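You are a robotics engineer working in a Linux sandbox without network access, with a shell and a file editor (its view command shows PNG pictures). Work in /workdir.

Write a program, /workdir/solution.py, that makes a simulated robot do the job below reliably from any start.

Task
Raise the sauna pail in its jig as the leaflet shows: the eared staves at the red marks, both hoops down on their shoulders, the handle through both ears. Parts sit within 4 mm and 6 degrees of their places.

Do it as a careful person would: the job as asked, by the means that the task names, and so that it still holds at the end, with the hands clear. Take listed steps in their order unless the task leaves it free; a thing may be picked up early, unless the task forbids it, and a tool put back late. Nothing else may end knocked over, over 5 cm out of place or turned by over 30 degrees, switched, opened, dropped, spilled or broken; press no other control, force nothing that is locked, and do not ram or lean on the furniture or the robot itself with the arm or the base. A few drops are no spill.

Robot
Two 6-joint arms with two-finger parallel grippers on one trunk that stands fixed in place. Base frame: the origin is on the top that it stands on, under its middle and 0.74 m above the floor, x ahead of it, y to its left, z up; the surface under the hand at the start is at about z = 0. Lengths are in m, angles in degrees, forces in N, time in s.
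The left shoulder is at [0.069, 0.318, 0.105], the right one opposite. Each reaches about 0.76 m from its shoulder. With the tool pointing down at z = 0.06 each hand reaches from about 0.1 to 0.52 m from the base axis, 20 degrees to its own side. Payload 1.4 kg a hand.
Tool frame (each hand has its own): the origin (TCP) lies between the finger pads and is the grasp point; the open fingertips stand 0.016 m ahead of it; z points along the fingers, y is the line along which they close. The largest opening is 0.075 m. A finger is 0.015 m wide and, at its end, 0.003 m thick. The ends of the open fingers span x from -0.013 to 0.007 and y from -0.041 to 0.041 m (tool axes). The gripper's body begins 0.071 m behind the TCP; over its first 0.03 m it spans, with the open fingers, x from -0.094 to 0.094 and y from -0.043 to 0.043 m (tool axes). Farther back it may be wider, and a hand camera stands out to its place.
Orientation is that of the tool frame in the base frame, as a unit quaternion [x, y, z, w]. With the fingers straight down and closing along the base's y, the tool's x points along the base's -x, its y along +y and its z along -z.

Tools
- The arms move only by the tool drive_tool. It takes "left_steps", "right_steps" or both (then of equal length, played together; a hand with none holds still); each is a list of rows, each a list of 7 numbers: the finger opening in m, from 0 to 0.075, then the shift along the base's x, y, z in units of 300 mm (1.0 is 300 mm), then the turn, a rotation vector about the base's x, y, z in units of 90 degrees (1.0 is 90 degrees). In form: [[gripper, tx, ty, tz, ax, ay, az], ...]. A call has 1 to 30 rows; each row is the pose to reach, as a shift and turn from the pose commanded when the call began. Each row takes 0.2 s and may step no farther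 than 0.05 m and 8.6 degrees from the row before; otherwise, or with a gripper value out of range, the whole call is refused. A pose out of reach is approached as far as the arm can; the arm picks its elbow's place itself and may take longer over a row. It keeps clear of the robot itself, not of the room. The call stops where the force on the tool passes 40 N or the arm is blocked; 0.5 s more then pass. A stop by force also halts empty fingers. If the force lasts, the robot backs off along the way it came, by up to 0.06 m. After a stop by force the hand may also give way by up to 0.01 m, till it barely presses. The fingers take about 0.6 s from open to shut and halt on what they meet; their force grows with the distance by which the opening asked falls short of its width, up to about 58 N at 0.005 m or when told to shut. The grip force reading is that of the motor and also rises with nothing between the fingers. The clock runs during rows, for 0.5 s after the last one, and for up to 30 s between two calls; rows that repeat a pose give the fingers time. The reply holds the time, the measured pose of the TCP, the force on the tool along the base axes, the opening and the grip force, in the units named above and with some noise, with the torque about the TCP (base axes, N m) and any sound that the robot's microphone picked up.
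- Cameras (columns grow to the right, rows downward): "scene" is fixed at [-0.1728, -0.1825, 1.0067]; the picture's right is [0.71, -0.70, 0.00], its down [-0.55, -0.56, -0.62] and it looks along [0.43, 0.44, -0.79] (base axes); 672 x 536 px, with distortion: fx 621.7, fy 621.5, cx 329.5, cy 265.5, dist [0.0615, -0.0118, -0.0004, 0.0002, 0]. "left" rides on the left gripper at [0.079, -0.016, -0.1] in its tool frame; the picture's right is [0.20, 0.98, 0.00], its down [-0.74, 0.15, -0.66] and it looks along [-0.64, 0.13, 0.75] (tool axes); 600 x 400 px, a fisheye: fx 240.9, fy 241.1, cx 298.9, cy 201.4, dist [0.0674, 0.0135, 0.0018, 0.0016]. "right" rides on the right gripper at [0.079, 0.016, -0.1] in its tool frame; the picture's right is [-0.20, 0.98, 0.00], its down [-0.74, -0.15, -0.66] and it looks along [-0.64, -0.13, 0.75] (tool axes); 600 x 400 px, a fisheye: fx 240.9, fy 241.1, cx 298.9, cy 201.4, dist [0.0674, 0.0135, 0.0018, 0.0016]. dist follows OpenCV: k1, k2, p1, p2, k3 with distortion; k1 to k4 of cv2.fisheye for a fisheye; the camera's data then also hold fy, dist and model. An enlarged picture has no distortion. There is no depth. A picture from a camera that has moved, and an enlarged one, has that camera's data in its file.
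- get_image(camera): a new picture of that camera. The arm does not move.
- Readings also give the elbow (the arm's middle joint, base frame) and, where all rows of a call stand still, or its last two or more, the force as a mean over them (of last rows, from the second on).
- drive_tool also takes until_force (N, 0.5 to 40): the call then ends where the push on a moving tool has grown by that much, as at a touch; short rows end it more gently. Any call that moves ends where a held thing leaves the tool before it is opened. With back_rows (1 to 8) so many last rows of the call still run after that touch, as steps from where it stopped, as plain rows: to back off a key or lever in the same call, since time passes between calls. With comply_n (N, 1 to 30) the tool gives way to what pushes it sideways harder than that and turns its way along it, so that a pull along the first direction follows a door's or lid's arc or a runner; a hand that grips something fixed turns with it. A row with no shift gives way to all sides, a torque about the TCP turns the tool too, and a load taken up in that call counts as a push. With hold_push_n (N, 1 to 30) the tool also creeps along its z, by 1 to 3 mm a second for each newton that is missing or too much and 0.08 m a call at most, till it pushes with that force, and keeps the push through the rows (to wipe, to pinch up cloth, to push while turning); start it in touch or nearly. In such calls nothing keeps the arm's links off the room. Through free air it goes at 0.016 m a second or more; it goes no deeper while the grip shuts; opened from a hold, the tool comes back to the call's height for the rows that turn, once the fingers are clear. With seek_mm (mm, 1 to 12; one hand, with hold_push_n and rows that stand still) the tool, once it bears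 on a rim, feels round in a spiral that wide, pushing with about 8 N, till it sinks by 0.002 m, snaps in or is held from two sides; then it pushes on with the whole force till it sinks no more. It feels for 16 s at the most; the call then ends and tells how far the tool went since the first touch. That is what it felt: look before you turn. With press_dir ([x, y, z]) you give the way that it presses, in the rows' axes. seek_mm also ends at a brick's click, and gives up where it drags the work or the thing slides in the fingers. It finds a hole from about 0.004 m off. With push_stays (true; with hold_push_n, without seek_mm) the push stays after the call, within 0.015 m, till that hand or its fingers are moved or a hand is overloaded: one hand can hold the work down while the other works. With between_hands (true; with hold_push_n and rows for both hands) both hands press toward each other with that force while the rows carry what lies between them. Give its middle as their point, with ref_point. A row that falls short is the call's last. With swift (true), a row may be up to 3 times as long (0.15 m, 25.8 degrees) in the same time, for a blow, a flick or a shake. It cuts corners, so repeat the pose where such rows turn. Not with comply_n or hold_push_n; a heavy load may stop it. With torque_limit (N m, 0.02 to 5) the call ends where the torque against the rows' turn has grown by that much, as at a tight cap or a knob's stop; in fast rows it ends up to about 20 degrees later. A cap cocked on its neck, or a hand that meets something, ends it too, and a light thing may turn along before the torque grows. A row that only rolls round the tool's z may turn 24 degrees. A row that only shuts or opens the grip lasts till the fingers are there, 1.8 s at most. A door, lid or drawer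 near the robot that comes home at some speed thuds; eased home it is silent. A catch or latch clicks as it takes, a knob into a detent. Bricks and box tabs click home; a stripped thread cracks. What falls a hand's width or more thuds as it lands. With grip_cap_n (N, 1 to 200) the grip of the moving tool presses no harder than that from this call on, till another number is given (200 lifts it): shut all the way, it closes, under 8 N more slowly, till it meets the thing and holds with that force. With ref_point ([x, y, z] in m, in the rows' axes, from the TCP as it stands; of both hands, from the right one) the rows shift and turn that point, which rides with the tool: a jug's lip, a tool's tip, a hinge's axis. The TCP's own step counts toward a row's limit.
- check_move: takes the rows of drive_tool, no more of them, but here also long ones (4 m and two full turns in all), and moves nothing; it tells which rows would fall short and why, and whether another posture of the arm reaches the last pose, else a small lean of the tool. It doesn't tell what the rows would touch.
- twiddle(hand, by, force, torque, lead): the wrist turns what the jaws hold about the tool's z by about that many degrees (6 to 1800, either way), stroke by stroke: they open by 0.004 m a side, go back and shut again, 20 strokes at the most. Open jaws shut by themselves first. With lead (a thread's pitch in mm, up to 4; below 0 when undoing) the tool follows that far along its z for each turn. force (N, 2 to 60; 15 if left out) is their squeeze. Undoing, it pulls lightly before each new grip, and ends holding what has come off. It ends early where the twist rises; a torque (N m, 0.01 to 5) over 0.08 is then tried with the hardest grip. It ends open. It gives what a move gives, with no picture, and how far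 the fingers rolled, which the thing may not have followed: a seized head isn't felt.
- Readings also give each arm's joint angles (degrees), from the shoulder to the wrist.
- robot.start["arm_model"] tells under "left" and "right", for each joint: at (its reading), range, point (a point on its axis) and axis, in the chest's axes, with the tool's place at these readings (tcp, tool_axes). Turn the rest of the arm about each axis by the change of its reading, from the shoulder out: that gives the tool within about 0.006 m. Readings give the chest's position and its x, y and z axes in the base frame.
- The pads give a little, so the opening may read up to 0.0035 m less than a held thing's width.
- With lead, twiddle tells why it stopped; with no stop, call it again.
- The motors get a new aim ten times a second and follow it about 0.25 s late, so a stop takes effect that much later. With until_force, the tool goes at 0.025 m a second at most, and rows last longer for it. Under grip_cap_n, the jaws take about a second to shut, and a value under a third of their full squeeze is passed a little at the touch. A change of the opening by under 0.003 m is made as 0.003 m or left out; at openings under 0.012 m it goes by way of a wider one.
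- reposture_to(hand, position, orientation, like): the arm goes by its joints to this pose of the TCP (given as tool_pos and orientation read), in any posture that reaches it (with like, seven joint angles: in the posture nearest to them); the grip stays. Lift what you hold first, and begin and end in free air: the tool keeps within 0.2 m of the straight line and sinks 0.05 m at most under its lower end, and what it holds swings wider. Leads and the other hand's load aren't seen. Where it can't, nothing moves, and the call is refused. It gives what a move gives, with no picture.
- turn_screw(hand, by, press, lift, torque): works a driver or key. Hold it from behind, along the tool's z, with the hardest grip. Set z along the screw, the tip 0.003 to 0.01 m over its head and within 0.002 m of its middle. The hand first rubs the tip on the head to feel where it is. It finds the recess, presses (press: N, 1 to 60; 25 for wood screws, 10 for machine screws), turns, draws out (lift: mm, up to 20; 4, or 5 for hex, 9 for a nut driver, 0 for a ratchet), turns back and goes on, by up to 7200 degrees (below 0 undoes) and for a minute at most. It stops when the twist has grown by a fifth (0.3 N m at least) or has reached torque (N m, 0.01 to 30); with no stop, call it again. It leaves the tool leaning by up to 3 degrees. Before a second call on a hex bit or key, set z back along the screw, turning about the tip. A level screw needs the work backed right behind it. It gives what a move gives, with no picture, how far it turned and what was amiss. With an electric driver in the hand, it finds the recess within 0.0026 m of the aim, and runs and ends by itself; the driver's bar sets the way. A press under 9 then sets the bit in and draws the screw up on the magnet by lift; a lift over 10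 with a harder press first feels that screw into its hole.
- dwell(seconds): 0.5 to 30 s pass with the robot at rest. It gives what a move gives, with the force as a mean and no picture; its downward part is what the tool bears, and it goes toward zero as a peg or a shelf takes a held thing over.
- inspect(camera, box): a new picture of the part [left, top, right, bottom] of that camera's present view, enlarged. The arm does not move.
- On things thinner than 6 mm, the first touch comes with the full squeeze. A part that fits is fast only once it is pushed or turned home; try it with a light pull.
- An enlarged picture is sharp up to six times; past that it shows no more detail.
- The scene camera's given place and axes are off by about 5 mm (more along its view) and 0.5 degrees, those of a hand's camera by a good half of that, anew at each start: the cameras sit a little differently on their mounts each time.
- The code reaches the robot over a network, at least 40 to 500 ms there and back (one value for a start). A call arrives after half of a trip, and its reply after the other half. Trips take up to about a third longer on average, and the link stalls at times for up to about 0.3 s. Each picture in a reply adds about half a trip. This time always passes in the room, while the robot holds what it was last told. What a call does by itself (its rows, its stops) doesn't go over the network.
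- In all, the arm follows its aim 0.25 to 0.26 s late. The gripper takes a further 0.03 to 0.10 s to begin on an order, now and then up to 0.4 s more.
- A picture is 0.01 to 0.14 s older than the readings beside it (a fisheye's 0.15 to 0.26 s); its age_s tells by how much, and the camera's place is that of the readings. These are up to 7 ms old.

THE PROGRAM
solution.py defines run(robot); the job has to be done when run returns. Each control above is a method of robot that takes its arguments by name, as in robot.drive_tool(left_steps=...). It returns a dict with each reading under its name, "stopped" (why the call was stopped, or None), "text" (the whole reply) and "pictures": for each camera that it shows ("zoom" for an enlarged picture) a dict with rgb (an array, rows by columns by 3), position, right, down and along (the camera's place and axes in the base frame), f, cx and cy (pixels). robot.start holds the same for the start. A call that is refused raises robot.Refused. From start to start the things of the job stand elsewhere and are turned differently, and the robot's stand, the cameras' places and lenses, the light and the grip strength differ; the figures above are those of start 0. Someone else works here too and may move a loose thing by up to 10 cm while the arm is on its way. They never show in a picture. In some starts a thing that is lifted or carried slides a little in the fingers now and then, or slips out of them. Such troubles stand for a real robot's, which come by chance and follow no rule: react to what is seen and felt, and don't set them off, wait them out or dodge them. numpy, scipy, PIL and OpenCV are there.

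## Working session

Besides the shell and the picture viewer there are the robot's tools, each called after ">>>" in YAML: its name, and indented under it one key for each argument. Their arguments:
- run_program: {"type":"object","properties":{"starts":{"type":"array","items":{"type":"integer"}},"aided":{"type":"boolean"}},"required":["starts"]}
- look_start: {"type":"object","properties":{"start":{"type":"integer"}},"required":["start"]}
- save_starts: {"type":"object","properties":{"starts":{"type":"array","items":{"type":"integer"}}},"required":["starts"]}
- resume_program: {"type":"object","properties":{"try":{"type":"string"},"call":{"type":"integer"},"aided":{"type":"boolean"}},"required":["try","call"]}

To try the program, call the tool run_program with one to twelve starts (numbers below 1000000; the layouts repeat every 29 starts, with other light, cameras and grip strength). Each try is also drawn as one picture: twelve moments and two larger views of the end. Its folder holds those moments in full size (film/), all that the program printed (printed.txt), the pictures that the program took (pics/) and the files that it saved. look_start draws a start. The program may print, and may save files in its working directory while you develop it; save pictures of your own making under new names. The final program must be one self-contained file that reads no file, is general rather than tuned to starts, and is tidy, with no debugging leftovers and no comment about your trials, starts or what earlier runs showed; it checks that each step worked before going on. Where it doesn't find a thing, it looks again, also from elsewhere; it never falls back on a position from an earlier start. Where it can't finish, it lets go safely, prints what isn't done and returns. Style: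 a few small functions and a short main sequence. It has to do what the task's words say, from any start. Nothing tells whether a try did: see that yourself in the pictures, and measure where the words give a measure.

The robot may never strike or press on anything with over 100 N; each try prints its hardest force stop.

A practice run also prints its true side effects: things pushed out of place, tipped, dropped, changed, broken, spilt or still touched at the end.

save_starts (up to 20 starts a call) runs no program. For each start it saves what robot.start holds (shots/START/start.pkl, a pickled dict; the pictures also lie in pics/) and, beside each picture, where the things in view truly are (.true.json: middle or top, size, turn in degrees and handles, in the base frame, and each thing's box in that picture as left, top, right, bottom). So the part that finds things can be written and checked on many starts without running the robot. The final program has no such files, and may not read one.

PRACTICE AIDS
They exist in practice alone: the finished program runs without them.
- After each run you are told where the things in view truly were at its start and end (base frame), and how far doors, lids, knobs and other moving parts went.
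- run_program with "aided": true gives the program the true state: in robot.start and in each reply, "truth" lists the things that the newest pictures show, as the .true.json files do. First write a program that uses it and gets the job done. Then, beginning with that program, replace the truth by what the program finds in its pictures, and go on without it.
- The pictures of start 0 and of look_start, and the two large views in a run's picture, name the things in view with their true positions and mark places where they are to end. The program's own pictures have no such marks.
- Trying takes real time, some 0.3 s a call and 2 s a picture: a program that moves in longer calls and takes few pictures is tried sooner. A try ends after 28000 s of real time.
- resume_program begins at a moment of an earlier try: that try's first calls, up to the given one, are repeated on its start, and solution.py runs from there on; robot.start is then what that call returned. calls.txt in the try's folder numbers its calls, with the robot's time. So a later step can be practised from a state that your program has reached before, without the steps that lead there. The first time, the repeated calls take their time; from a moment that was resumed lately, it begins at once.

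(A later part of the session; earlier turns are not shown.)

```bash
cd /workdir; cat src/g_job.py
```

```text
# ---------------------------------------------------------------- handling

LOOSE = (0.4, 0.7, 0.4, 1.2, 0.15, 1.5)    # how a piece may shift and turn in the tool's frame
FIRM = (0.4, 0.3, 0.4, 0.5, 0.15, 0.4)     # the same for a stave, once it has been seen there
SLIDE = np.array([3, 0, 3, 0, 3, 0])


def backed(arm, pose, distance):
    """A pose of the tool drawn back upward, in the plane between the fingers."""
    across = pose[:3, 1]
    return reachable(arm, frame(*distance * unit((0, 0, 1) - across * across[2])) @ pose)


def pick(cell, piece, grasp, back, lift):
    """Grasp a piece, given the tool's pose in the piece's frame, and lift it."""
    arm = cell.arm
    cell.set_fingers(piece.width + 16)
    cell.travel(backed(arm, piece.pose @ grasp, back))
    confirm(cell, piece, 0.45)
    arm.settle(backed(arm, piece.pose @ grasp, back), tolerance=3)
    with arm.way_back():
        arm.line(piece.pose @ grasp)
        arm.settle(piece.pose @ grasp, tolerance=1.2)
        confirm(cell, piece, 0.4)
        require(near(arm.pose(), piece.pose @ grasp, 6, 6), f"the fingers are not round the {piece.name}")
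        cell.set_fingers(0)
        if abs(arm.width - piece.width) > 4:
            cell.set_fingers(piece.width + 16)
            raise Trouble(f"the {piece.name} is not in the fingers")
    cell.look()
    cell.parts.remove(piece)
    cell.held, cell.source, cell.play, cell.width = piece, piece.pose, LOOSE, arm.width
    cell.grip = piece.pose = inv(arm.pose()) @ piece.pose
    arm.line(over(cell, cell.source, 0, 0, lift) @ inv(piece.pose))
    carried(cell)
    if piece in cell.staves:
        cell.grip, cell.play = piece.pose, FIRM
    arm.line(over(cell, cell.source, 0, 0, lift) @ inv(piece.pose))


def over(cell, place, *shift):
    """A pose of the held piece that is shifted from a place, and leans if it has to."""
    return reachable(cell.arm, place @ frame(*shift), cell.held.pose)


def holding(cell):
    """Whether a piece is still between the fingers."""
    if cell.held and cell.arm.width < cell.width / 2:
        cell.held.pose = cell.arm.pose() @ cell.held.pose
        cell.fallen, cell.held = cell.held, None
    return cell.held is not None


def carried(cell):
    """Look at the held piece again, which may have slid in the fingers; its pose in the jig's frame."""
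    piece = cell.held
    require(holding(cell), f"the {piece.name} slipped out of the fingers")
    cell.look()
    views, tool = [cell.view], cell.arm.pose()
    if piece in cell.staves and cell.overview(apply(tool @ piece.pose, piece.middle)):
        views.insert(0, cell.view)                        # the hand's camera sees staves only edge-on
    for cell.view in views:
        share, steady = cell.measure(piece, cell.grip, cell.play, 100)
        guesses = [inv(tool) @ raised(tool @ cell.grip, -depth) for depth in (0, 6, 12) if share]
        slid_share, slid = best_of(cell.measure(piece, guess, cell.play + SLIDE, 100) for guess in guesses)
        if slid_share > max(0.45, share) + 0.1:
            cell.grip = piece.pose = steady = slid
    if share > FOUND:
        piece.pose = steady
    return tool @ piece.pose


def lower(cell, seat, height, out=0):
    """Lower the held piece onto its seat; where it catches on an edge, try again a little aside."""
    arm, piece = cell.arm, cell.held
    for x, y in ((0, 0), (1.2, 0), (0.6, 1.5), (-1, 0), (0.6, -1.5)):
        carried(cell)
        above, low = over(cell, seat, out + x, y, height), seat @ frame(out / 2 + x, y, 3)
        arm.settle(above, piece.pose, (1, 1, 0.5, 1.2, 1.2, 1))
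        if near(carried(cell), above, 3, 2.5):
            arm.line(low @ inv(piece.pose), 2, False)
            if near(carried(cell), low, 4, 3):
                return arm.line(raised(seat, -1) @ inv(piece.pose), 2, False)
            arm.glide(above, piece.pose, 4)
    raise Trouble(f"the {piece.name} does not go down")


def let_go(cell, opening, up, aside=0):
    """Open the fingers and draw them back."""
    piece, arm = cell.held, cell.arm
    piece.pose, cell.held = arm.pose() @ piece.pose, None
    cell.parts.append(piece)
    cell.set_fingers(opening)
    arm.line(reachable(arm, frame(0, aside, up) @ arm.pose()))


# ---------------------------------------------------------------- the job

# For each stave: its slot, its place round the jig, and the grasp (side, tilt, shift, height).
STAVES = [(4, 90, -1, 38, 4, 145), (9, 270, 1, 45, 8, 145),
          (0, 126, -1, 40, -7, 122), (6, 234, 1, 42, -9, 123), (5, 198, -1, -5, 0, 113), (2, 162, -1, 25, -5, 123),
          (1, 54, -1, 0, -8, 119), (3, 18, -1, 15, 0, 113), (7, 306, 1, 0, 0, 119), (8, 342, 1, 25, -5, 123)]
# A hoop's way over the ears (shift along them, height, tilt): tilted, it is hooked over one ear first.
HOOKING = [(-4, 228, 6), (-4, 216, 6), (-4, 199, 6), (3, 199, 6), (2, 189, 0), (0, 178, 0), (0, 150, 0)]
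TIP, HANDLE_GRASP = frame(y=180), frame(y=6, ry=-30) @ frame(z=1, rz=-90) @ DOWN


def place_bottom(cell):
    arm, bottom = cell.arm, cell.bottom
    seats = [frame(z=PLATFORM, rz=turn) for turn in range(0, 360, 36)]

    def room(grasp, *places):
        return max(cell.room(place @ grasp, 38, [bottom]) for place in places) - 0.2 * grasp[2, 2]
    if not holding(cell):
        find(cell, bottom)
        grasps = [inv(bottom.pose) @ looking(arm, *bottom.pose[:3, 3] + (0, 0, 38), lean, 0, swing)
                  for lean in range(10, 51, 10) for swing in range(-42, 43, 7)]
        grasps = sorted(grasps, key=lambda grasp: -room(grasp, bottom.pose))[:12]
        pick(cell, bottom, max(grasps, key=lambda grasp: room(grasp, bottom.pose) + room(grasp, *seats)), 45, 40)
    seat = max(seats, key=lambda place: room(inv(bottom.pose), place))
    cell.travel(raised(seat, 25) @ inv(bottom.pose))
    with arm.way_back():
        for height in (6, 1):
            carried(cell)
            arm.line(raised(seat, height) @ inv(bottom.pose))
            arm.settle(raised(seat, height), bottom.pose, (1, 1, 0.6, 0.7, 0.7, 0.8), 0.45)
        require(near(carried(cell), seat, 3, 2), "the bottom does not go down")
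    let_go(cell, 36, 45)
    confirm(cell, bottom, 0.45)
    require(near(bottom.pose, seat, 1.3, 1.3), "the bottom is off its seat")


def place_stave(cell, slot, angle, side, tilt, shift, height):
    arm, stave, eared = cell.arm, cell.staves[slot], height > STAVE_TOP
    seat, spread = frame(rz=angle) @ frame(INSIDE + 0.2, 0, FLOOR), (1, 1, 1, 1, 1, 2)
    if holding(cell):                                     # after trouble, show it to the scene camera
        arm.line(reachable(arm, raised(arm.pose(), 20)))
        cell.look(*TABLE_VIEWS[0])
        carried(cell)
    else:
        if stave not in cell.parts:
            places = [stave.pose, in_rack(slot), seat]
            require(next(sightings(cell, stave, spread, places), None) is not None, f"the {stave.name} was not found")
            cell.parts.append(stave)
        pick(cell, stave, frame(3.8, shift * side, height, rz=90 * side) @ DOWN @ frame(ry=-tilt), 25 if eared else 15, 27)
    cell.travel(over(cell, seat, 12, 0, 28) @ inv(stave.pose))
    carried(cell)
    arm.settle(over(cell, seat, 5, 0, 23), stave.pose, (1, 1, 0.5, 1.2, 1.2, 1), 1)
    lower(cell, seat, 20, 1)
    let_go(cell, 20, 30 if eared else 22)
    poses = sightings(cell, stave, spread, [seat, stave.pose])
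    require(any(near(pose, seat, 3, 4) for pose in poses), f"the {stave.name} is off its seat")


def place_hoop(cell, which, release):
    arm, hoop = cell.arm, cell.hoops[which]
    aside = RNG.uniform(-1.5, 1.5) if holding(cell) else 0          # a further try takes a slightly other way
    if not holding(cell):
        if hoop is cell.fallen and hoop not in cell.parts:
            if norm(hoop.pose[:2, 3]) < 25:
                return cell.parts.append(hoop)                      # it slipped out over the staves
            spot_fallen(cell, hoop)
        find(cell, hoop)
        pinch = frame(hoop.inner + 0.9, 6, hoop.height + 4, rz=-90) @ DOWN @ frame(ry=-38)
        poses = [hoop.pose @ frame(rz=turn) for turn in range(0, 360, 15)]
        hoop.pose = max(poses, key=lambda pose: cell.room(pose @ pinch, 18, [hoop]))
        pick(cell, hoop, pinch, 25, 30)
    way = [frame(aside, y, z, rx=tilt) @ frame(rz=145) for y, z, tilt in (*HOOKING, (0, release + 12, 0))]
    cell.travel(way[0] @ inv(hoop.pose), 12)
    with arm.way_back():
        for pose in way[1:]:
            carried(cell)
            arm.glide(pose, hoop.pose)
            if pose is way[1]:
                arm.settle(pose, hoop.pose, (1, 1, 0.4, 1, 1, 0.1), 0.5)
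        lower(cell, frame(z=release, rz=145), 12)
    let_go(cell, 6, 35)


def seat_hoop(cell, which, shoulder):
    """A hoop falls the last of its way; if it hangs, press it down with the fingertips below either ear."""
    arm, hoop, seat = cell.arm, cell.hoops[which], frame(z=shoulder)
    poses = sightings(cell, hoop, (0.5, 0.5, 3, 1, 1, 0.01), [raised(seat, z) for z in range(0, 64, 8)], PAIL_VIEWS)
    if any(near(pose, seat, 3.5, 3) for pose in poses):
        return
    cell.set_fingers(0)
    for side in cell.ears:
        tip = frame(0, side * (hoop.inner - 0.5), shoulder + hoop.height, rx=-side * 32) @ frame(ry=-31)
        tool = tip @ frame(0, side * 3, 16) @ DOWN
        above = raised(tool, hoop.pose[2, 3] - shoulder + 12)
        cell.travel(frame(y=side * 8) @ above)
        cell.look()
        arm.settle(above)
        arm.line(raised(tool, -1), 3, False)
        arm.line(frame(y=side * 8) @ above)
    raise Trouble(f"the {hoop.name} was not down")


@contextlib.contextmanager
def onlooker(cell):
    """Bring the right hand's camera level with the ears for a while; gives its picture."""
    start, base = cell.robot.start, cell.arm.base
    home = frame(*np.multiply(start["right_tool_pos"], 1000))
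    home[:3, :3] = Rotation.from_quat(start["right_orientation"]).as_matrix()
    step = offset(inv(base) @ frame(185, -370, 205, rz=72) @ frame(ry=-55) @ frame(rz=10) @ DOWN, home) / ROW

    def move(way):
        rows = [[0.075, *(way * step * min(1, i / 22)).tolist()] for i in range(1, 26)]
        require(not cell.robot.drive_tool(right_steps=rows)["stopped"], "the right arm was stopped")
    move(1)
    try:
        view = cell.picture("right")
        require(cell.align(view, view.world @ inv(base), cell.jig, (10, 10, 10, 3, 3, 3)), "the right camera does not find the jig")
        yield view
    finally:
        move(-1)


def hole(ear):
    return apply(ear.pose, np.array([3.5, 0, HOLE]))


def ear_line(cell):
    """The frame over the jig's middle whose y axis runs through the ears' holes."""
    first, way = hole(cell.ears[-1]), unit(hole(cell.ears[1]) - hole(cell.ears[-1]))
    return frame(*first - way * first[1] / way[1], *np.degrees(np.cross((0, 1, 0), way)))


def locate_ear(cell, side):
    """Find an eared stave, which may have tipped inward over the bottom's edge."""
    pivot = frame(rz=90 * side) @ frame(INSIDE, 0, FLOOR + 21)
    guesses = [pivot @ frame(ry=-lean) @ frame(z=-21) for lean in (0, 2, 4, 6)]
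    return cell.locate(cell.ears[side], (0.5, 1, 0.3, 0.5, 1, 1), 0.5, guesses)


def aim_handle(cell, wide, side, y):
    """Bring the handle's tip before an ear's hole, as the left camera and an enlarged right picture show them."""
    arm, handle, ear = cell.arm, cell.handle, cell.ears[side]
    for _ in range(5):
        require(holding(cell), "the handle slipped out of the fingers")
        cell.look()
        cell.locate(handle, (3, 1, 0.05, 0.01, 0.02, 1.5))
        cell.enlarge("right", wide, hole(ear) - (0, 0, 10), 45, ear, (0.1, 0.1, 0.1, 0.6, 0.6, 0.3))
        share, pose = best_of(cell.measure(handle, handle.pose, (0.3, 0.3, 1.6 * k, 0.01, k, 0.5)) for k in (0.6, 2.5))
        handle.pose = pose if share > 0.45 else handle.pose
        cell.locate(cell.ears[1], (0.1, 1.5, 0.3, 0.7, 0.05, 0.3), 0.55)
        goal = ear_line(cell) @ frame(y=y)
        if share > 0.45 and near(arm.pose() @ handle.pose @ TIP, goal, 1.3, 2):
            return
        arm.settle(goal, handle.pose @ TIP, (1, 0.7, 1, 2, 0.3, 2), 0.6)
    raise Trouble("the handle's tip is not seen before the hole")


def place_handle(cell):
    arm, handle = cell.arm, cell.handle
    cell.look(*PAIL_VIEWS[0])
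    for side in cell.ears:
        locate_ear(cell, side)
    if not holding(cell):
        find(cell, handle)
        pick(cell, handle, HANDLE_GRASP, 30, 40)
    cell.travel(ear_line(cell) @ frame(y=-90) @ inv(handle.pose @ TIP), 12)
    with onlooker(cell) as wide, arm.way_back():
        for side, before, beyond in ((-1, -79, 56), (1, 60, 86)):
            aim_handle(cell, wide, side, before)
            arm.glide(ear_line(cell) @ frame(y=beyond), handle.pose @ TIP)
    arm.settle(ear_line(cell) @ frame(y=86), handle.pose @ TIP, (0.5, 0.7, 0.5, 1, 0.1, 1), 1.2)
    let_go(cell, 26, 0, -25)


def straddle(side, inner, outer):
    """The opening and the tool's pose with one fingertip over the handle and one at its end, this far out."""
    opening = min(75, (outer - inner) / np.cos(np.radians(21)))
    fingertip = frame(z=FLOOR + HOLE, ry=-43 - 9 * side) @ frame(0, side * inner, 11.5, rx=-21 * side)
    return opening, fingertip @ frame(0, side * opening / 2, 16) @ DOWN


def right_ear(cell, side, inner, outer):
    """Take an ear's inner face and the handle's end, now this far out, past their places and back to them."""
    arm, home = cell.arm, np.array([INSIDE - 6.5, 90])
    stages = np.linspace((inner - 13, outer + 4), home + 3, 4)
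    opening, pose = straddle(side, *stages[0])
    cell.set_fingers(opening)
    cell.travel(pose @ frame(z=-25))
    cell.look()
    arm.settle(pose @ frame(z=-25), tolerance=1.5)
    for tips in (*stages, home + 7.5, home + 3, home):
        opening, pose = straddle(side, *tips)
        arm.line(pose)
        arm.settle(pose, weights=(0.5, 1, 0.7, 0.7, 0.3, 0.3), tolerance=0.9)
        if opening < arm.opening - 1:
            cell.set_fingers(opening)
            cell.look()
    cell.set_fingers(opening + 14)
    arm.line(pose @ frame(z=-25))


def true_handle(cell):
    """Sliding the handle drags the ears along: right them, and centre it between them."""
    handle = cell.handle
    handle.edges = handle.edges[abs(handle.edges[:, 1] - 90) > 60]      # only its ends tell where it lies
    for _ in range(4):
        cell.look(*HANDLE_VIEW)
        require(all([locate_ear(cell, side) for side in cell.ears]), "the ears are not seen")
        guesses = [ear_line(cell) @ frame(y=y) for y in range(-97, -83, 3)]
        require(cell.locate(handle, (0.7, 1.2, 0.5, 0.3, 0.01, 0.3), 0.5, guesses), "the handle is not seen in the ears")
        shift = handle.pose[1, 3] + 90
        faces = {side: abs(hole(ear)[1]) - 3.5 for side, ear in cell.ears.items()}
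        if min(faces.values()) > INSIDE - 4 and abs(shift) < 2.5:
            return
        side = max(faces, key=lambda s: s * shift - 2 * faces[s])
        right_ear(cell, side, faces[side], 90 + side * shift)
    raise Trouble("the handle does not lie midway in upright ears")


def put_back(cell):
    """Set a held piece down where it was taken from."""
    if holding(cell):
        cell.travel(over(cell, cell.source, 0, 0, 30) @ inv(cell.held.pose))
        lower(cell, cell.source, 26)
        let_go(cell, cell.held.width + 12, 30)


STEPS = [("finding the jig", find_station), ("looking round", calibrate_arm), ("the bottom", place_bottom),
         *[(f"the stave at {plan[1]} degrees", place_stave, *plan) for plan in STAVES],
         ("the broad hoop", place_hoop, 0, 98.5), ("its seat", seat_hoop, 0, 44),
         ("the narrow hoop", place_hoop, 1, 133), ("its seat", seat_hoop, 1, 104),
         ("the handle", place_handle), ("its centring", true_handle)]


def persist(cell, step, *arguments):
    """Do a step, trying again after trouble; whether it was done."""
    for _ in range(5):
        try:
            step(cell, *arguments)
            return True
        except (Trouble, cell.robot.Refused) as trouble:
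            print("Trouble:", trouble)
            cell.arm.read(cell.robot.dwell(seconds=1))
    return False


def run(robot):
    cell = Cell(robot)
    for done, (_, *step) in enumerate(STEPS):
        if not persist(cell, *step):
            persist(cell, put_back)
            persist(cell, Cell.look, *HANDLE_VIEW)
            print("Not done:", ", ".join(name for name, *_ in STEPS[done:]))
            return
    print("The pail is raised.")
```

```bash
cd /workdir; cat src/d_arm.py src/e_cell.py
```

```text
# ---------------------------------------------------------------- the arm

JOINTS = [0, 1, 3, 4, 5, 6]
BACKLASH = np.array([0.15, 0.03, 0, 0.05, 0.07, 0.05])
FRICTION = np.array([0.4, 0.85, 0.8, 0.6, 0.7, 0.5])      # how far an aim leads a moving joint
LOAD = np.array([0, 3, 0, 0, 0, 0])                       # how that grows per metre of the hand's lever
LEAD_RANGE = (-1.2, -2.2, -1.8, -3.2, -1.6, -1.3), (1, 2.2, 1.4, 1.4, 1.5, 1.4)
SAG = np.array([0, 0.5, 0, 4, 12, 4])                     # degrees per metre of the hand's lever
STRIDE = np.array([7, 8, 7, 5, 5, 3])                     # about the mm that a degree moves the hand
ROW = np.array([300, 300, 300, 90, 90, 90])


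class Arm:
    """The left arm: its kinematics, its errors and a servo that works against joint friction.

    The errors are those of the base's pose, the joints' zeros, their sag and the camera's mount.
    """

    def __init__(self, robot, base):
        start, model = robot.start, robot.start["arm_model"]["left"]
        self.robot, self.base = robot, base
        self.zero, self.limits = np.array(model["at"])[JOINTS], np.array(model["range"])[JOINTS].T
        self.limits[0, 2] = 25                            # the elbow is never stretched out
        self.pivots = 1000 * (np.array(model["point"])[JOINTS] + start["chest position"])
        self.axes = unit(np.array(model["axis"])[JOINTS])
        self.tool = frame(*1000 * np.add(model["tcp"], start["chest position"]))
        self.tool[:3, :3] = np.linalg.multi_dot(np.linalg.svd(np.transpose(model["tool_axes"]))[::2])
        self.error = np.zeros(24)
        self.cov = np.diag(np.square([15, 15, 6, 1, 1, 1, 1, 1, 1, 1.2, 2, 2,
                                      0.01, 1, 1, 3, 4, 4, 2.3, 2.3, 2.3, 0.25, 0.25, 0.25]))
        self.lead = np.array([-FRICTION, FRICTION])
        self.aim, self.opening = self.tool, 75
        self.motor, self.slack = self.zero, np.zeros(6)
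        self.read(start)

    def chain(self, q):
        """The tool's pose and the joints' axes and pivots in the base frame, by the drawing."""
        pose, axes, pivots = np.eye(4), [], []
        for axis, pivot, angle in zip(self.axes, self.pivots, q - self.zero):
            axes.append(pose[:3, :3] @ axis)
            pivots.append(apply(pose, pivot))
            step = frame(0, 0, 0, *axis * angle)
            step[:3, 3] = pivot - step[:3, :3] @ pivot
            pose = pose @ step
        return pose @ self.tool, axes, np.array(pivots)

    def nominal(self, q):
        """The tool's pose in the base frame by the drawing, and its Jacobian."""
        pose, axes, pivots = self.chain(q)
        return pose, np.c_[np.radians(np.cross(axes, pose[:3, 3] - pivots)), axes].T

    def spine(self, q):
        """Points along the middle of the arm, from above the shoulder to the wrist."""
        pivots = apply(frame(*self.error[:6]) @ self.base, self.chain(q)[2])
        return np.linspace(pivots[1:-1], pivots[2:], 9).transpose(1, 0, 2).reshape(-1, 3)[5:]

    def levers(self, q):
        """The lever, in metres, with which the hand's weight pulls on each joint."""
        pose, slopes = self.nominal(q)
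        return -(np.degrees(slopes[2]) + np.cross(slopes[3:].T, pose[:3, :3] @ (-35, 0, -90))[:, 2]) / 1000

    def pose(self, q=None, change=0):
        """The tool's true pose, now or at the joint angles q, with the errors changed by so much."""
        q, error = self.q if q is None else q, self.error + change
        bent = q + error[6:12] + (SAG + error[12:18]) * self.levers(q)
        return frame(*error[:6]) @ self.base @ self.nominal(bent)[0]

    def mount(self, change=0):
        return MOUNT @ frame(*(self.error + change)[18:])

    def slopes(self, q):
        return np.kron(np.eye(2), self.base[:3, :3]) @ self.nominal(q)[1]

    def solve(self, goal, q=None):
        """The joint angles for a pose of the tool, or None where it is out of reach."""
        if q is None:
            local = inv(self.base) @ goal
            bearing = np.degrees(np.arctan2(*(local[:3, 3] - self.pivots[0])[1::-1]))
            roll = np.degrees(np.arctan2(-local[0, 1], local[1, 1])) - bearing
            q = np.array([-bearing, 20, 80, 70, 90, (roll + 180) % 360 - 180])
        for _ in range(25):
            miss = offset(goal, self.pose(q))
            if norm(miss) < 0.02:
                return q if self.leeway(q) > 1 else None
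            step = np.linalg.solve(self.slopes(q), miss)
            q = q + step * min(1, 20 / abs(step).max())
        return None

    def leeway(self, q):
        return min((q - self.limits[0]).min(), (self.limits[1] - q).min())

    def read(self, reply):
        """Take in the readings; the tool's position refines the rounded joint angles."""
        motor = np.array(reply["left_joint angles"])[JOINTS]
        pose, slopes = self.nominal(motor)
        miss, slopes = 1000 * np.array(reply["left_tool_pos"]) - pose[:3, 3], slopes[:3]
        motor += slopes.T @ np.linalg.solve(slopes @ slopes.T + 8 * np.eye(3), miss)
        self.slack = np.clip(self.slack + (self.motor - motor) / 0.15, -1, 1)
        self.motor, self.q = motor, motor + BACKLASH * self.slack
        self.width, self.force = 1000 * reply["left_opening"], np.array(reply["left_contact_force"])

    def drive(self, aims, **options):
        """Command these joint angles one after the other, as rows of poses."""
        poses = [self.aim]
        for aim in aims:
            last, step = poses[-1], offset(self.nominal(aim)[0], poses[-1])
            count = int(max(norm(step[:3]) / 45, norm(step[3:]) / 8)) + 1
            poses += [moved(last, step * (i + 1) / count) for i in range(count)]
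        for first in range(1, len(poses), 30):
            rows = [[self.opening / 1000, *(offset(p, self.aim) / ROW).tolist()] for p in poses[first:first + 30]]
            reply = self.robot.drive_tool(left_steps=rows, **options)
            self.aim = poses[first + len(rows) - 1]
            self.read(reply)
            if reply["stopped"]:
                self.aim = self.nominal(self.motor)[0]
                return require(abs(self.motor - aims[-1]).max() < 5, "the arm was stopped: " + reply["stopped"])

    def follow(self, path, learn=True):
        """Drive through joint angles; each aim leads its joint by what friction takes."""
        ways = np.clip(np.diff([self.q, *path], axis=0) / 0.03, -1, 1)
        friction = (self.lead[1] - self.lead[0]) / 2 + LOAD * (self.levers(path[-1]) - 0.25)
        aims = np.clip(path + self.lead.mean(0) + ways * friction, *self.limits + [[0.3], [-0.3]])
        self.drive([*aims, aims[-1]])
        driven = np.flatnonzero(abs(ways[-1]) == 1)
        if len(path) > 1:
            self.slack[driven] = -ways[-1, driven]
            self.q = self.motor + BACKLASH * self.slack
        if learn:
            self.lead[(ways[-1, driven] > 0).astype(int), driven] += np.clip((path[-1] - self.q)[driven], -0.5, 0.5) / 2
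            self.lead = np.clip(self.lead, *LEAD_RANGE)

    def rest(self, opening=None):
        """Stand with no pull on the joints, and set the fingers' opening."""
        self.opening = self.opening if opening is None else opening
        self.drive([self.motor + self.lead.mean(0)] * (1 if opening is None else 5))

    def line(self, goal, stride=6, learn=True):
        """Move the tool along a straight line."""
        start, path = self.pose(), [self.q]
        step = offset(goal, start)
        count = int(norm(step * (1, 1, 1, 3, 3, 3)) / stride) + 1
        for i in range(count):
            path.append(self.solve(moved(start, step * (i + 1) / count), path[-1]))
            require(path[-1] is not None, "a pose is out of reach")
        self.follow(np.array(path[1:]), learn)

    def glide(self, goal, point=np.eye(4), stride=3):
        """Take a frame that rides on the tool to the goal in short steps, each from where it has got to."""
        start = self.pose() @ point
        step = offset(goal, start)
        count = int(norm(step[:3]) / stride) + 1
        for i in range(count):
            target = moved(start, step * (i + 1) / count)
            self.line(target @ inv(point), np.inf)
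            require(offset(target, self.pose() @ point)[:3] @ unit(step[:3]) < 5, "the way is blocked")

    @contextlib.contextmanager
    def way_back(self):
        """If what follows fails, take the tool back to where it stands now."""
        start = self.pose()
        try:
            yield
        except Trouble:
            self.glide(start, stride=4)
            raise

    def settle(self, goal, point=np.eye(4), weights=(1, 1, 1, 1.5, 1.5, 1.5), tolerance=0.7):
        """Bring a frame that rides on the tool to the goal, moving as few joints as will do."""
        def miss(q):
            return weights * offset(inv(goal) @ self.pose(q) @ point, np.eye(4))

        misses = []
        for attempt in range(14):
            now = miss(self.q)
            misses.append(norm(now))
            if misses[-1] < tolerance * max(1, attempt / 4):
                break
            require(attempt < 4 or min(misses[-3:]) < 6, "the way is blocked")
            slopes = np.transpose([100 * (miss(self.q + 0.01 * e) - now) for e in np.eye(6)])
            options = []
            for used in list(itertools.product((0, 1), repeat=6))[1:]:
                step = -np.linalg.lstsq(slopes * used, now, rcond=None)[0]
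                options.append((np.sum((now + slopes @ step) ** 2) + np.sum((0.06 * slopes * used) ** 2), step))
            step = min(options, key=lambda option: option[0])[1]
            self.follow(np.array([np.clip(self.q + step, *(self.limits + [[1], [-1]]))]))
        return norm(miss(self.q))


def route(start, goal, free):
    """Joint angles from start to goal along which free(q) holds (RRT-connect, then shortcuts)."""
    def steps(a, b):
        return np.linspace(a, b, int(norm((b - a) * STRIDE) / 8) + 2)[1:]

    def grow(tree, target):
        nearest = np.argmin([norm((branch[-1] - target) * STRIDE) for branch in tree])
        way = list(itertools.takewhile(free, steps(tree[nearest][-1], target)))
        tree += [tree[nearest] + [q] for q in way[:0:-5][::-1]]
        return tree[nearest] + [target] if way and np.allclose(way[-1], target) else None

    trees, low, high = ([[start]], [[goal]]), np.minimum(start, goal), np.maximum(start, goal)
    for attempt in range(1500):
        side = attempt % 2
        if attempt:
            spread = np.array([10, 15, 20, 25, 15, 15]) * min(2, 0.5 + attempt / 60)
            grow(trees[side], RNG.uniform(low - spread, high + spread))
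        joined = grow(trees[1 - side], trees[side][-1][-1])
        if joined:
            path = trees[side][-1] + joined[-2::-1]
            path = path[::-1] if side else path
            break
    else:
        raise Trouble("no free way was found")
    path = np.vstack([start, *[steps(a, b) for a, b in zip(path, path[1:])]])
    for _ in range(25 if attempt else 0):
        i, j = sorted(RNG.choice(len(path), 2, replace=False))
        if all(map(free, RNG.permutation(steps(path[i], path[j])))):
            path = np.vstack([path[:i + 1], steps(path[i], path[j]), path[j + 1:]])
    return path[:0:-2][::-1]


# ---------------------------------------------------------------- the workplace

DOWN = frame(ry=180)
DRIFT = np.diag(np.square([0] * 6 + [0.06] * 6 + [0] * 12))
SCENE_PLAY = (0.1, 0.1, 3, 0.05, 0.05, 0.1)               # the doubt about the scene camera's pose
GIRTH = 36                                                # the radius of the arm's links
FOUND = 0.6                                               # the share of its edges by which a thing counts as seen


def best_of(fits):
    return max(fits, key=lambda entry: entry[0], default=(0, np.eye(4)))


def looking(arm, x, y, z, lean, roll=0, swing=0):
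    """A tool pose at this place that leans away from the arm's base, or swung aside from that."""
    bearing = np.degrees(np.arctan2(*((x, y, z) - apply(arm.base, arm.pivots[0]))[1::-1]))
    return frame(x, y, z, rz=bearing + swing) @ frame(ry=-lean) @ frame(rz=roll) @ DOWN


def reachable(arm, goal, point=np.eye(4)):
    """The goal for a frame that rides on the tool, leaned away from the arm's base as far as the wrist needs."""
    x, y = unit(goal[:2, 3] - apply(arm.base, arm.pivots[0])[:2])
    poses = (moved(goal, lean * np.array([0, 0, 0, y, -x, 0])) for lean in range(40))
    return next((pose for pose in poses if arm.solve(raised(pose, 5) @ inv(point)) is not None), goal)


class Cell:
    """What stands where, what the left hand holds, and the means to look and to move among it.

    The poses of the hand and of what it holds are given in the tool's frame.
    """

    def __init__(self, robot):
        self.robot, self.arm, self.hand, self.held = robot, Arm(robot, np.eye(4)), make_hand(75), None
        self.jig, self.bottom, self.handle = make_jig(), make_bottom(), make_handle()
        self.staves = [make_stave(slot in (4, 9), in_rack(slot)) for slot in range(10)]
        self.hoops = [make_hoop("broad hoop", 78.9, 22), make_hoop("narrow hoop", 75.75, 14)]
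        self.ears, self.parts = {-1: self.staves[9], 1: self.staves[4]}, [self.jig, *self.staves]
        self.shoulder = Part("shoulder", [box(-65, 65, -65, 65, -60, 130)])
        self.view = self.scene = View(robot.start["pictures"]["scene"])
        self.source = self.grip = self.play = self.width = None     # where and how the held piece was taken
        self.fallen = None

    def riders(self):
        return [(part, part.pose) for part in (self.hand, self.held) if part]

    def scenery(self, part, pose, world):
        """All things with their poses in the camera's frame; the one part takes this pose."""
        things = [(p, world @ p.pose) for p in self.parts] + [(p, self.view.tool @ at) for p, at in self.riders()]
        return [(p, at) for p, at in things if p is not part] + [(part, pose)]

    def picture(self, camera):
        return View(self.robot.get_image(camera=camera)["pictures"][camera])

    def look(self, *viewpoint):
        """Take a picture with the hand camera and calibrate the arm on the jig in it."""
        arm = self.arm
        if viewpoint:
            self.travel(reachable(arm, looking(arm, *viewpoint)), 25)
        self.view = self.picture("left")
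        self.view.tool, arm.cov = inv(arm.mount()), arm.cov + DRIFT
        return self.calibrate(self.jig, lambda z: inv(arm.pose(change=z) @ arm.mount(z)),
                              lambda pose: self.scenery(self.jig, pose, pose))

    def calibrate(self, part, place, scenery=lambda pose: []):
        arm = self.arm
        for doubt in (0, 20 * DRIFT):
            change, cov, share = fit(self.view, part, place, arm.cov + doubt, scenery)
            if share > FOUND:
                arm.error, arm.cov = arm.error + change, cov
                break
        self.view.world = inv(arm.pose() @ arm.mount())
        return share > FOUND

    def align(self, view, world, part, spread):
        """Adopt a picture of another camera, whose pose is corrected on a part that it shows."""
        self.view, view.tool = view, world @ self.arm.pose()
        change, _, share = fit(view, part, lambda z: frame(*z) @ world @ part.pose, np.diag(np.square(spread)),
                               lambda pose: self.scenery(part, pose, pose @ inv(part.pose)))
        view.world = frame(*change) @ world
        view.tool = view.world @ self.arm.pose()
        return share > 0.45

    def enlarge(self, camera, wide, point, half, part, spread):
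        """The same for an enlarged picture round a point, of a camera that has not moved since its wide one."""
        u, v = wide.project(apply(wide.world, point)).astype(int).tolist()
        close = View(self.robot.inspect(camera=camera, box=[u - half, v - half, u + half, v + half])["pictures"]["zoom"])
        return self.align(close, close.world @ wide.stated @ wide.world, part, spread)

    def overview(self, point):
        return self.enlarge("scene", self.scene, point, 110, self.jig, SCENE_PLAY)

    def measure(self, part, guess, spread, fewest=15):
        """The share of a part's edges found in the last picture, and its pose, from a guess of this spread."""
        view = self.view

        def pose(z):
            return frame(*z) @ guess if part is self.held else guess @ frame(*z)
        change, _, share = fit(view, part, lambda z: (view.tool if part is self.held else view.world) @ pose(z),
                               np.diag(np.square(spread)), lambda at: self.scenery(part, at, view.world), fewest)
        return share, pose(change)

    def locate(self, part, spread, least=FOUND, guesses=()):
        """Correct a part's pose by the last picture, starting from it or from the guesses; whether it was seen."""
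        share, pose = best_of(self.measure(part, guess, spread, 55) for guess in guesses or [part.pose])
        if share > least:
            part.pose = pose
        return share > least

    def clearance(self, q, riders, limit, skip=()):
        """How near the arm and the riders (parts with their poses in the tool's frame) come to anything."""
        pose, spine = self.arm.pose(q), self.arm.spine(q)
        parts = [part for part in self.parts if part not in skip]
        for part in parts:
            limit = part.distance(apply(inv(part.pose), spine), limit + GIRTH) - GIRTH
        for rider, place in riders:
            place = pose @ place
            limit = min(limit, (rider.wire @ place[2, :3]).min() + place[2, 3])
            for part in (*parts, self.shoulder):
                if limit > 0:
                    limit = gap(rider, place, part, part.pose, limit)
        return limit

    def room(self, pose, opening, skip=()):
        """How well a pose of the tool, and the way up from it, keep from things and from the joints' limits."""
        total = 0
        for height in (0, 20, 45):
            q = self.arm.solve(raised(pose, height))
            if q is None:
                return -np.inf
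            room = self.clearance(q, [(make_hand(opening), np.eye(4))], 30, skip)
            total -= 1 / max(0.01, min(room, 1.5 * self.arm.leeway(q)))
        return total

    def travel(self, goal, margin=10):
        """Take the tool to a pose by a way that keeps the margin, as far as the ends allow."""
        arm, riders = self.arm, self.riders()
        ends = [arm.q, arm.solve(goal)]
        require(ends[1] is not None, "a pose is out of reach")
        room = [self.clearance(q, riders, margin) for q in ends]

        def free(q):
            away = [max(0, norm((q - end) * STRIDE) - 40) for end in ends]
            need = min(margin, *[min(0.6 * r, r - 1) + 0.1 * d for r, d in zip(room, away)])
            return arm.leeway(q) > 0.5 and self.clearance(q, riders, need + 1) > need
        arm.follow(route(*ends, free))

    def set_fingers(self, opening):
        self.arm.rest(opening)
        self.hand = make_hand(round(self.arm.width, 1))
```

```bash
cd /workdir; cat src/a_geo.py src/b_models.py src/c_vision.py
```

```text
"""Raise the sauna pail in its jig with the left arm.

Lengths are in mm and angles in degrees. Poses are 4x4 matrices in the jig's frame: the origin
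lies under the jig's middle and the red marks lie on the y axis. Models of the parts are fitted
to the edges in the hand camera's pictures; the same fits keep the arm's own errors calibrated.
"""
import contextlib
import functools
import itertools

import cv2
import numpy as np
from numpy.linalg import inv, norm
from scipy.ndimage import gaussian_filter1d
from scipy.spatial import ConvexHull
from scipy.spatial.transform import Rotation

RNG = np.random.default_rng(0)


class Trouble(Exception):
    """A step that could not be done."""


def require(condition, complaint):
    if not condition:
        raise Trouble(complaint)


# ---------------------------------------------------------------- poses

def frame(x=0, y=0, z=0, rx=0, ry=0, rz=0):
    """The pose with this position and rotation vector."""
    pose = np.eye(4)
    pose[:3, :3] = cv2.Rodrigues(np.radians([rx, ry, rz]))[0]
    pose[:3, 3] = x, y, z
    return pose


def offset(a, b):
    """The shift and the rotation vector that lead from pose b to pose a."""
    turn = cv2.Rodrigues(a[:3, :3] @ b[:3, :3].T)[0].ravel()
    return np.r_[a[:3, 3] - b[:3, 3], np.degrees(turn)]


def moved(pose, step):
    """The pose after a shift and a turn about its own origin, both in the outer axes."""
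    result = frame(0, 0, 0, *step[3:]) @ pose
    result[:3, 3] = pose[:3, 3] + step[:3]
    return result


def near(pose, goal, distance, angle):
    miss = offset(pose, goal)
    return norm(miss[:3]) < distance and norm(miss[3:]) < angle


def raised(pose, height):
    return frame(z=height) @ pose


def apply(pose, points):
    return points @ pose[:3, :3].T + pose[:3, 3]


def unit(vectors):
    return vectors / (norm(vectors, axis=-1, keepdims=True) + 1e-12)


# ---------------------------------------------------------------- shapes

def trace(points, closed=True, radius=0, spacing=4):
    """Samples along a polyline, as rows of position, direction and radius (for a rod's outline)."""
    points = np.array(points, float)
    ends = np.roll(points, -1, axis=0) if closed else points[1:]
    rows = []
    for a, b in zip(points, ends):
        count = int(norm(b - a) / spacing) + 1
        rows += [[*(a + (b - a) * (i + 0.5) / count), *unit(b - a), radius] for i in range(count)]
    return np.array(rows)


def arc(radius, z, count=120, start=0, end=360):
    angles = np.radians(np.linspace(start, end, count, endpoint=end - start < 360))
    return np.c_[radius * np.cos(angles), radius * np.sin(angles), np.full(count, z)]


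def circle(radius, z):
    return trace(arc(radius, z, max(24, int(radius * 1.6))))


def decagon(apothem, z):
    return arc(apothem / np.cos(np.radians(18)), z, 10)


def rectangle(x0, x1, y0, y1, z):
    return np.array([(x0, y0, z), (x1, y0, z), (x1, y1, z), (x0, y1, z)], float)


def box(x0, x1, y0, y1, z0, z1):
    return rectangle(x0, x1, y0, y1, z0), rectangle(x0, x1, y0, y1, z1)


def ring(inner, outer, z0, z1):
    """A ring as a list of convex blocks."""
    return [[np.r_[arc(inner + 0.4, z, 2, a, a + 15), arc(outer, z, 2, a + 15, a)] for z in (z0, z1)]
            for a in range(0, 360, 15)]


class Part:
    """A rigid thing: convex blocks (each a lower and an upper outline) and the edges that show."""

    def __init__(self, name, blocks, edges=(), pose=np.eye(4)):
        self.name, self.pose = name, pose
        self.edges = np.vstack([np.zeros((0, 7)), *edges])
        hulls = [np.unique(ConvexHull(np.vstack(b)).equations.round(4), axis=0) for b in blocks]
        self.planes = np.array([np.resize(h, (max(map(len, hulls)), 4)) for h in hulls])
        lines = [line for block in blocks for line in (*block, *zip(*block))]
        wire = np.vstack([np.r_[trace(line, len(line) > 2)[:, :3], line] for line in lines])
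        self.wire = wire[np.unique((wire / 2.5).round(), axis=0, return_index=True)[1]]
        self.middle, self.half = (wire.max(0) + wire.min(0)) / 2, np.ptp(wire, axis=0) / 2

    def distance(self, points, limit):
        """The least distance of these points (in the part's frame) from the part, up to a limit."""
        points = points[(abs(points - self.middle) < self.half + limit).all(1)]
        return (self.planes[..., :3] @ points.T + self.planes[..., 3:]).max(1).min(initial=limit)

    def hides(self, eye, points):
        """Which of the points (in the part's frame) the part hides from the eye."""
        height = self.planes[..., :3] @ eye[:, None] + self.planes[..., 3:] + 0.3
        slope = self.planes[..., :3] @ (points - eye).T + 1e-9
        entry = np.where(slope < 0, -height / slope, 0).max(1)
        leave = np.where(slope > 0, -height / slope, 1).min(1)
        return ((entry > 0) & (entry < np.minimum(leave, 1))).any(0)


def gap(a, pose_a, b, pose_b, limit):
    """The clearance between two parts, up to a limit."""
    a_in_b = inv(pose_b) @ pose_a
    if (abs(apply(a_in_b, a.middle) - b.middle) > b.half + abs(a_in_b[:3, :3]) @ a.half + limit).any():
        return limit
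    return min(b.distance(apply(a_in_b, a.wire), limit), a.distance(apply(inv(a_in_b), b.wire), limit))


# ---------------------------------------------------------------- the kit and the hand

FLOOR, PLATFORM, RIM = 12, 22, 28          # the jig's groove floor, middle and ring
INSIDE, STAVE_TOP, HOLE = 66, 125, 168.5   # a stave's inner face, top and ear hole
ON_TABLE = (5, 5, 1, 0.3, 0.3, 4)          # the spread of a first guess at a level thing's pose
CRADLE = (140, -415, 27)                   # where the cradle holds the handle's near end
SLOTS = [(x, y) for y in (170, -170) for x in (-74, -22, 30, 82, 134)]
MOUNT = frame(79, -16.4, -100.8)
MOUNT[:3, :3] = [[0.2037, -0.7380, -0.6433], [0.9790, 0.1535, 0.1339], [0, -0.6571, 0.7538]]


class Piece(Part):
    """A part of the pail, with its width in the fingers, how loosely it lies and how it may be turned."""

    def __init__(self, name, blocks, edges, width, spread, turns=(), pose=np.eye(4)):
        super().__init__(name, blocks, edges, pose)
        self.width, self.spread, self.turns = width, spread, turns


def make_jig():
    """The jig with its two racks and the handle's cradle."""
    blocks = [box(-99.9, 99.9, -99.9, 99.9, 0, FLOOR - 0.6), (decagon(65.6, 0), decagon(65.6, PLATFORM)),
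              *ring(82.5, 96, 0, RIM), box(125, 155, -384, -266, 0, 19)]
    edges = [trace(blocks[0][1]), trace(blocks[1][1]), circle(96, RIM), circle(83.55, RIM)]
    edges += [trace(rectangle(-16, 16, 84.5 * s, 94.65 * s, RIM)) for s in (1, -1)]
    for y in (170, -170):
        blocks.append(box(-98, 158, y - 35, y + 35, 0, RIM))
        edges.append(trace(blocks[-1][1]))
    edges += [trace(rectangle(x - 8.3, x + 8.3, y - 26.3, y + 26.3, RIM)) for x, y in SLOTS]
    return Part("jig", blocks, edges)


def make_leaflet():
    face = [(0, -210, 0), (0, 210, 0), (140, 210, 270), (140, -210, 270)]
    tent = rectangle(0, 200, -210, 210, 0), rectangle(140, 144, -210, 210, 270)
    return Part("leaflet", [tent], [trace(face)])


def in_rack(slot):
    return frame(SLOTS[slot][0] + 7.4, SLOTS[slot][1], 6.2, rz=180)


def make_stave(eared, pose):
    """The origin is the middle of the foot's inner edge; x points out of the pail."""
    def outline(radius, z, inner=INSIDE):
        flat = [(inner, 0.321 * inner, z), (inner, -0.321 * inner, z)]
        return np.r_[arc(radius, z, 7, -17.83, 17.83), flat] - (INSIDE, 0, 0)
    steps = [(80.8, 2, 32), (77.7, 32, 92), (74.2, 92, 122.5)]
    blocks = [(outline(r, z0), outline(r, z1)) for r, z0, z1 in steps]
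    blocks += [(outline(78.8, 0, INSIDE + 2), blocks[0][0]), (blocks[2][1], outline(72, STAVE_TOP))]
    edges = [trace(cut[:7], False) for block in blocks[:3] for cut in block]
    edges += [trace([low[i], high[i]], False) for low, high in blocks[:3] for i in (0, 6, 7, 8)]
    edges += [trace(blocks[0][0][7:], False), trace(blocks[4][1])]
    edges += [trace(cut[side], False, spacing=1) for cut in (blocks[3][0], blocks[4][1]) for side in ([6, 7], [8, 0])]
    if eared:
        head = [(0, -16, STAVE_TOP), *[(0, y, 174 + z) for z, y, _ in arc(16, 0, 11, -90, 90)], (0, 16, STAVE_TOP)]
        blocks.append((np.array(head), np.add(head, (7, 0, 0))))
        edges += [trace(face[side], False) for face in blocks[-1] for side in (slice(2), slice(-2, None))]
        edges += [trace([(x, y, HOLE + z) for y, z, _ in arc(7.65, 0, 24)]) for x in (0, 7)]
    return Piece("eared stave" if eared else "plain stave", blocks, edges, 8, (0.7, 0.2, 0.2, 0.05, 0.2, 1.5), pose=pose)


def make_bottom():
    blocks = [(decagon(65.6, 0), decagon(65.6, 11.5)), (arc(11.2, 11.5, 12), arc(11.2, 48.5, 12))]
    edges = [trace(blocks[0][0]), trace(blocks[0][1])]
    edges += [trace([(0, 0, 13), (0, 0, 46)], False, r, spacing=2) for r in (10.7, -10.7)]
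    return Piece("bottom", blocks, edges, 22, ON_TABLE, range(0, 36, 6))


def make_hoop(name, inner, height):
    edges = [circle(r, z) for r in (inner, inner + 1.8) for z in (0, height)]
    hoop = Piece(name, ring(inner, inner + 1.8, 0, height), edges, 2, (5, 5, 1, 0.3, 0.3, 0.01), [0])
    hoop.inner, hoop.height = inner, height
    return hoop


def make_handle():
    """The origin is the middle of the near end; the rod runs along y."""
    cuts = [arc(radius, y, 16)[:, [0, 2, 1]] for y, radius in ((0, 5.1), (2, 7), (178, 7), (180, 5.1))]
    edges = [trace([(0, 2, 0), (0, 178, 0)], False, r, spacing=2) for r in (7, -7)]
    edges += [trace(cut, spacing=1.5) for cut in cuts]
    return Piece("handle", list(zip(cuts, cuts[1:])), edges, 14, (3, 3, 1, 0.3, 0.01, 2), range(-15, 16, 3))


@functools.cache
def make_hand(opening):
    """The gripper and its camera in the tool's frame."""
    profile = [(16, -8, 5, 3), (1, -21, 5, 5.2), (-14, -33, 5, 8.6), (-26, -50, 5, 13.4),
               (-40, -94, 6, 19.5), (-65, -96, 8, 22)]
    blocks = [box(-96, 8, -43, 43, -101, -65), box(-80, -8, -36, 36, -200, -101),
              box(66, 106, -36, 4, -124, -81), box(-15, 70, -26, -6, -135, -108)]
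    edges = []
    for side in (1, -1):
        y = opening / 2
        cuts = [rectangle(x0, x1, side * y, side * (y + thick), z) for z, x0, x1, thick in profile]
        blocks += zip(cuts, cuts[1:])
        outer = [(4.45, 4.59, 13), (4.51, 6.56, 2), (4.46, 8.79, -10), (4.84, 14.63, -25), (4.94, 21.95, -43)]
        inner = [(-13.58, 1.62, 12), (-21.49, 1.62, 3), (-27.32, 1.62, -6), (-33.44, 1.62, -15)]
        edges += [trace(np.add(line, (0, y, 0)) * (1, side, 1), False) for line in (outer, inner)]
    return Part("hand", blocks, edges)


# ---------------------------------------------------------------- pictures

class View:
    """A picture and its lens. Points and edges are given in the camera's frame.

    Whoever takes the picture sets world and tool: the jig's and the left tool's pose in that frame.
    """

    def __init__(self, picture):
        self.fisheye = picture.get("model") == "fisheye"
        self.bend = picture.get("dist", [0])[:4 if self.fisheye else 2]
        self.focal = np.array([picture["f"], picture.get("fy", picture["f"])])
        self.centre = np.array([picture["cx"], picture["cy"]])
        self.stated = frame(*np.multiply(picture["position"], 1000))
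        self.stated[:3, :3] = np.transpose([picture[k] for k in ("right", "down", "along")])
        self.world = self.tool = inv(self.stated)
        self.image = cv2.GaussianBlur(picture["rgb"].astype(np.float32) + 25, (0, 0), 0.7)

    def project(self, points):
        flat = points[..., :2] / np.maximum(points[..., 2:], 1)
        radius = norm(flat, axis=-1, keepdims=True) + 1e-9
        angle = np.arctan(radius) if self.fisheye else np.minimum(radius, 1.2)
        stretch = np.polyval([*self.bend[::-1], 1], angle ** 2)
        return flat / radius * angle * stretch * self.focal + self.centre

    def inside(self, pixels):
        framed = ((pixels > 4) & (pixels < np.subtract(self.image.shape[1::-1], 5))).all(-1)
        return framed & (norm(pixels - self.centre, axis=-1) < (285 if self.fisheye else np.inf))

    def outline(self, edges, pose):
        """The points, pixels and pixel normals of a part's edge samples."""
        points, along = apply(pose, edges[:, :3]), edges[:, 3:6] @ pose[:3, :3].T
        points = points + edges[:, 6:] * unit(np.cross(along, points))
        pixels = self.project(points)
        return points, pixels, unit(self.project(points + 0.1 * along) - pixels)[:, ::-1] * (1, -1)

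    def contrast(self, pixels, normals, reach):
        """The colour contrast across each edge sample, in half-pixel steps to either side."""
        steps = np.arange(-reach - 1, reach + 1.1, 0.5)[:, None, None]
        beside = np.array([-1.5, 0, 1.5])[:, None] * (normals[:, ::-1] * (1, -1))[:, None, None]
        grid = pixels[:, None, None] + steps * normals[:, None, None] + beside
        grid = grid.reshape(len(pixels), -1, 2).astype(np.float32)
        colour = cv2.remap(self.image, grid, None, cv2.INTER_LINEAR, borderMode=cv2.BORDER_REPLICATE)
        colour = colour.reshape(len(pixels), -1, 3, 3).mean(2)
        return norm((colour[:, 2:] - colour[:, :-2]) / colour.mean(1, keepdims=True), axis=2)

    def visible(self, edges, pose, scenery):
        """The edge samples that none of the scenery (pairs of part and pose) hides."""
        points, pixels, _ = self.outline(edges, pose)
        shown = self.inside(pixels) & (points[:, 2] > 10)
        for part, place in scenery:
            back = inv(place)
            shown[shown] = ~part.hides(back[:3, 3], apply(back, points[shown]))
        return edges[shown]


def best_shift(contrast, slopes):
    """The change of parameters, of unit spread, that lays the edges on most contrast."""
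    _, sizes, axes = np.linalg.svd(slopes, full_matrices=False)
    axes = axes[:6]
    slopes = slopes @ axes.T
    mean, cov = np.zeros(len(axes)), np.eye(len(axes))
    for _ in range(6):
        tries = RNG.multivariate_normal(mean, cov, 1500)
        blur = np.median(np.sqrt(np.sum(slopes @ cov * slopes, axis=1)))
        soft = gaussian_filter1d(np.minimum(contrast, 0.2), max(1, blur / 2), axis=1)
        index = np.clip(2 * tries @ slopes.T + soft.shape[1] / 2, 0, soft.shape[1] - 1).astype(int)
        score = soft[np.arange(len(soft)), index].mean(1) - 0.0003 * np.sum(tries ** 2, axis=1)
        best = tries[np.argsort(-score)[:40]]
        mean, cov = best.mean(0), 1.3 * np.cov(best.T)
    return mean @ axes


def nearest_edges(contrast, reach):
    """How far off the nearest clear edge lies from each sample, and whether there is one."""
    steps = np.arange(-reach, reach + 0.1, 0.5)
    before, here, after = contrast[:, :-2], contrast[:, 1:-1], contrast[:, 2:]
    peaks = (here > after) & (here >= before) & (here > 0.03)
    score = peaks * np.minimum(here, 0.15) * np.exp(-(steps / reach) ** 2)
    between = 0.25 * (before - after) / np.minimum(before - 2 * here + after, -1e-9)
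    return (steps + between)[np.arange(len(score)), score.argmax(1)], peaks.any(1)


def fit(view, part, place, cov, scenery, fewest=15):
    """Fit parameters, of prior covariance cov, on which the part's pose place(parameters) depends.

    Returns the parameters, their covariance and the share of the part's edges that were found.
    """
    root = np.linalg.cholesky(cov)
    eye = np.eye(len(cov))
    guess = np.zeros(len(cov))
    for scale, reach in [(1, 0), (0.5, 0), (0.25, 0), (0, 3), (0, 2), (0, 2)]:
        pose = place(root @ guess)
        edges = view.visible(part.edges, pose, scenery(pose))
        if len(edges) < fewest:
            return root @ guess, cov, 0
        edges = RNG.permutation(edges)[:400 if scale else 1000]
        _, pixels, normals = view.outline(edges, pose)
        shifted = [view.outline(edges, place(root @ (guess + 0.01 * e)))[1] for e in eye]
        slopes = 100 * np.sum((shifted - pixels) * normals, axis=2).T
        spread = scale * np.median(norm(slopes, axis=1))
        if spread > 1:
            contrast = view.contrast(pixels, normals, min(60, int(3 * spread) + 3))
            guess += scale * best_shift(contrast, scale * slopes)
        elif reach:
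            misses, found = nearest_edges(view.contrast(pixels, normals, reach), reach)
            step = 0 * guess
            for _ in range(6):
                weights = found / (1 + (4 * (misses - slopes @ step) / reach) ** 2) * 16 / np.sqrt(len(edges))
                information = eye + slopes.T * weights @ slopes
                step = np.linalg.solve(information, slopes.T * weights @ misses - guess)
            guess += step
    share = np.mean(found & (abs(misses - slopes @ step) < 0.7))
    return root @ guess, root @ inv(information) @ root.T, share


def scan(view, part, spots, attitudes, count=3):
    """The likeliest poses of a part that lies at one of the spots in one of the attitudes."""
    across, down = (cv2.Sobel(np.log(view.image), cv2.CV_32F, *d) / 8 for d in ((1, 0), (0, 1)))
    angles = np.arange(12) * np.pi / 12
    maps = np.array([norm(across * np.cos(a) + down * np.sin(a), axis=2) for a in angles])
    maps = np.clip(maps - 2 * np.roll(maps, 6, axis=0), 0, 0.08)
    maps = np.array([cv2.GaussianBlur(cv2.dilate(m, np.ones((3, 3))), (0, 0), 1) for m in maps])
    spots = spots[view.inside(view.project(apply(view.world, spots)))]
    spots, which = np.tile(spots, (len(attitudes), 1)), np.repeat(range(len(attitudes)), len(spots))
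    scores = np.zeros(len(spots))
    for i, edge in enumerate(RNG.permutation(part.edges)[:150]):
        if i % 15 == 14:
            keep = np.argsort(-scores)[:max(2000, len(scores) // 3)]
            spots, which, scores = spots[keep], which[keep], scores[keep]
        edges = np.array([[*apply(pose, edge[:3]), *pose[:3, :3] @ edge[3:6], edge[6]] for pose in attitudes])[which]
        edges[:, :3] += spots
        _, pixels, normals = view.outline(edges, view.world)
        seen = view.inside(pixels)
        column, row = pixels[seen].round().astype(int).T
        scores[seen] += maps[np.round(np.arctan2(*normals[seen].T[::-1]) * 12 / np.pi).astype(int) % 12, row, column]
    poses = []
    while scores.any() and len(poses) < count:
        best = scores.argmax()
        poses.append(frame(*spots[best]) @ attitudes[which[best]])
        scores[norm(spots - spots[best], axis=1) < 30] = 0
    return poses
```

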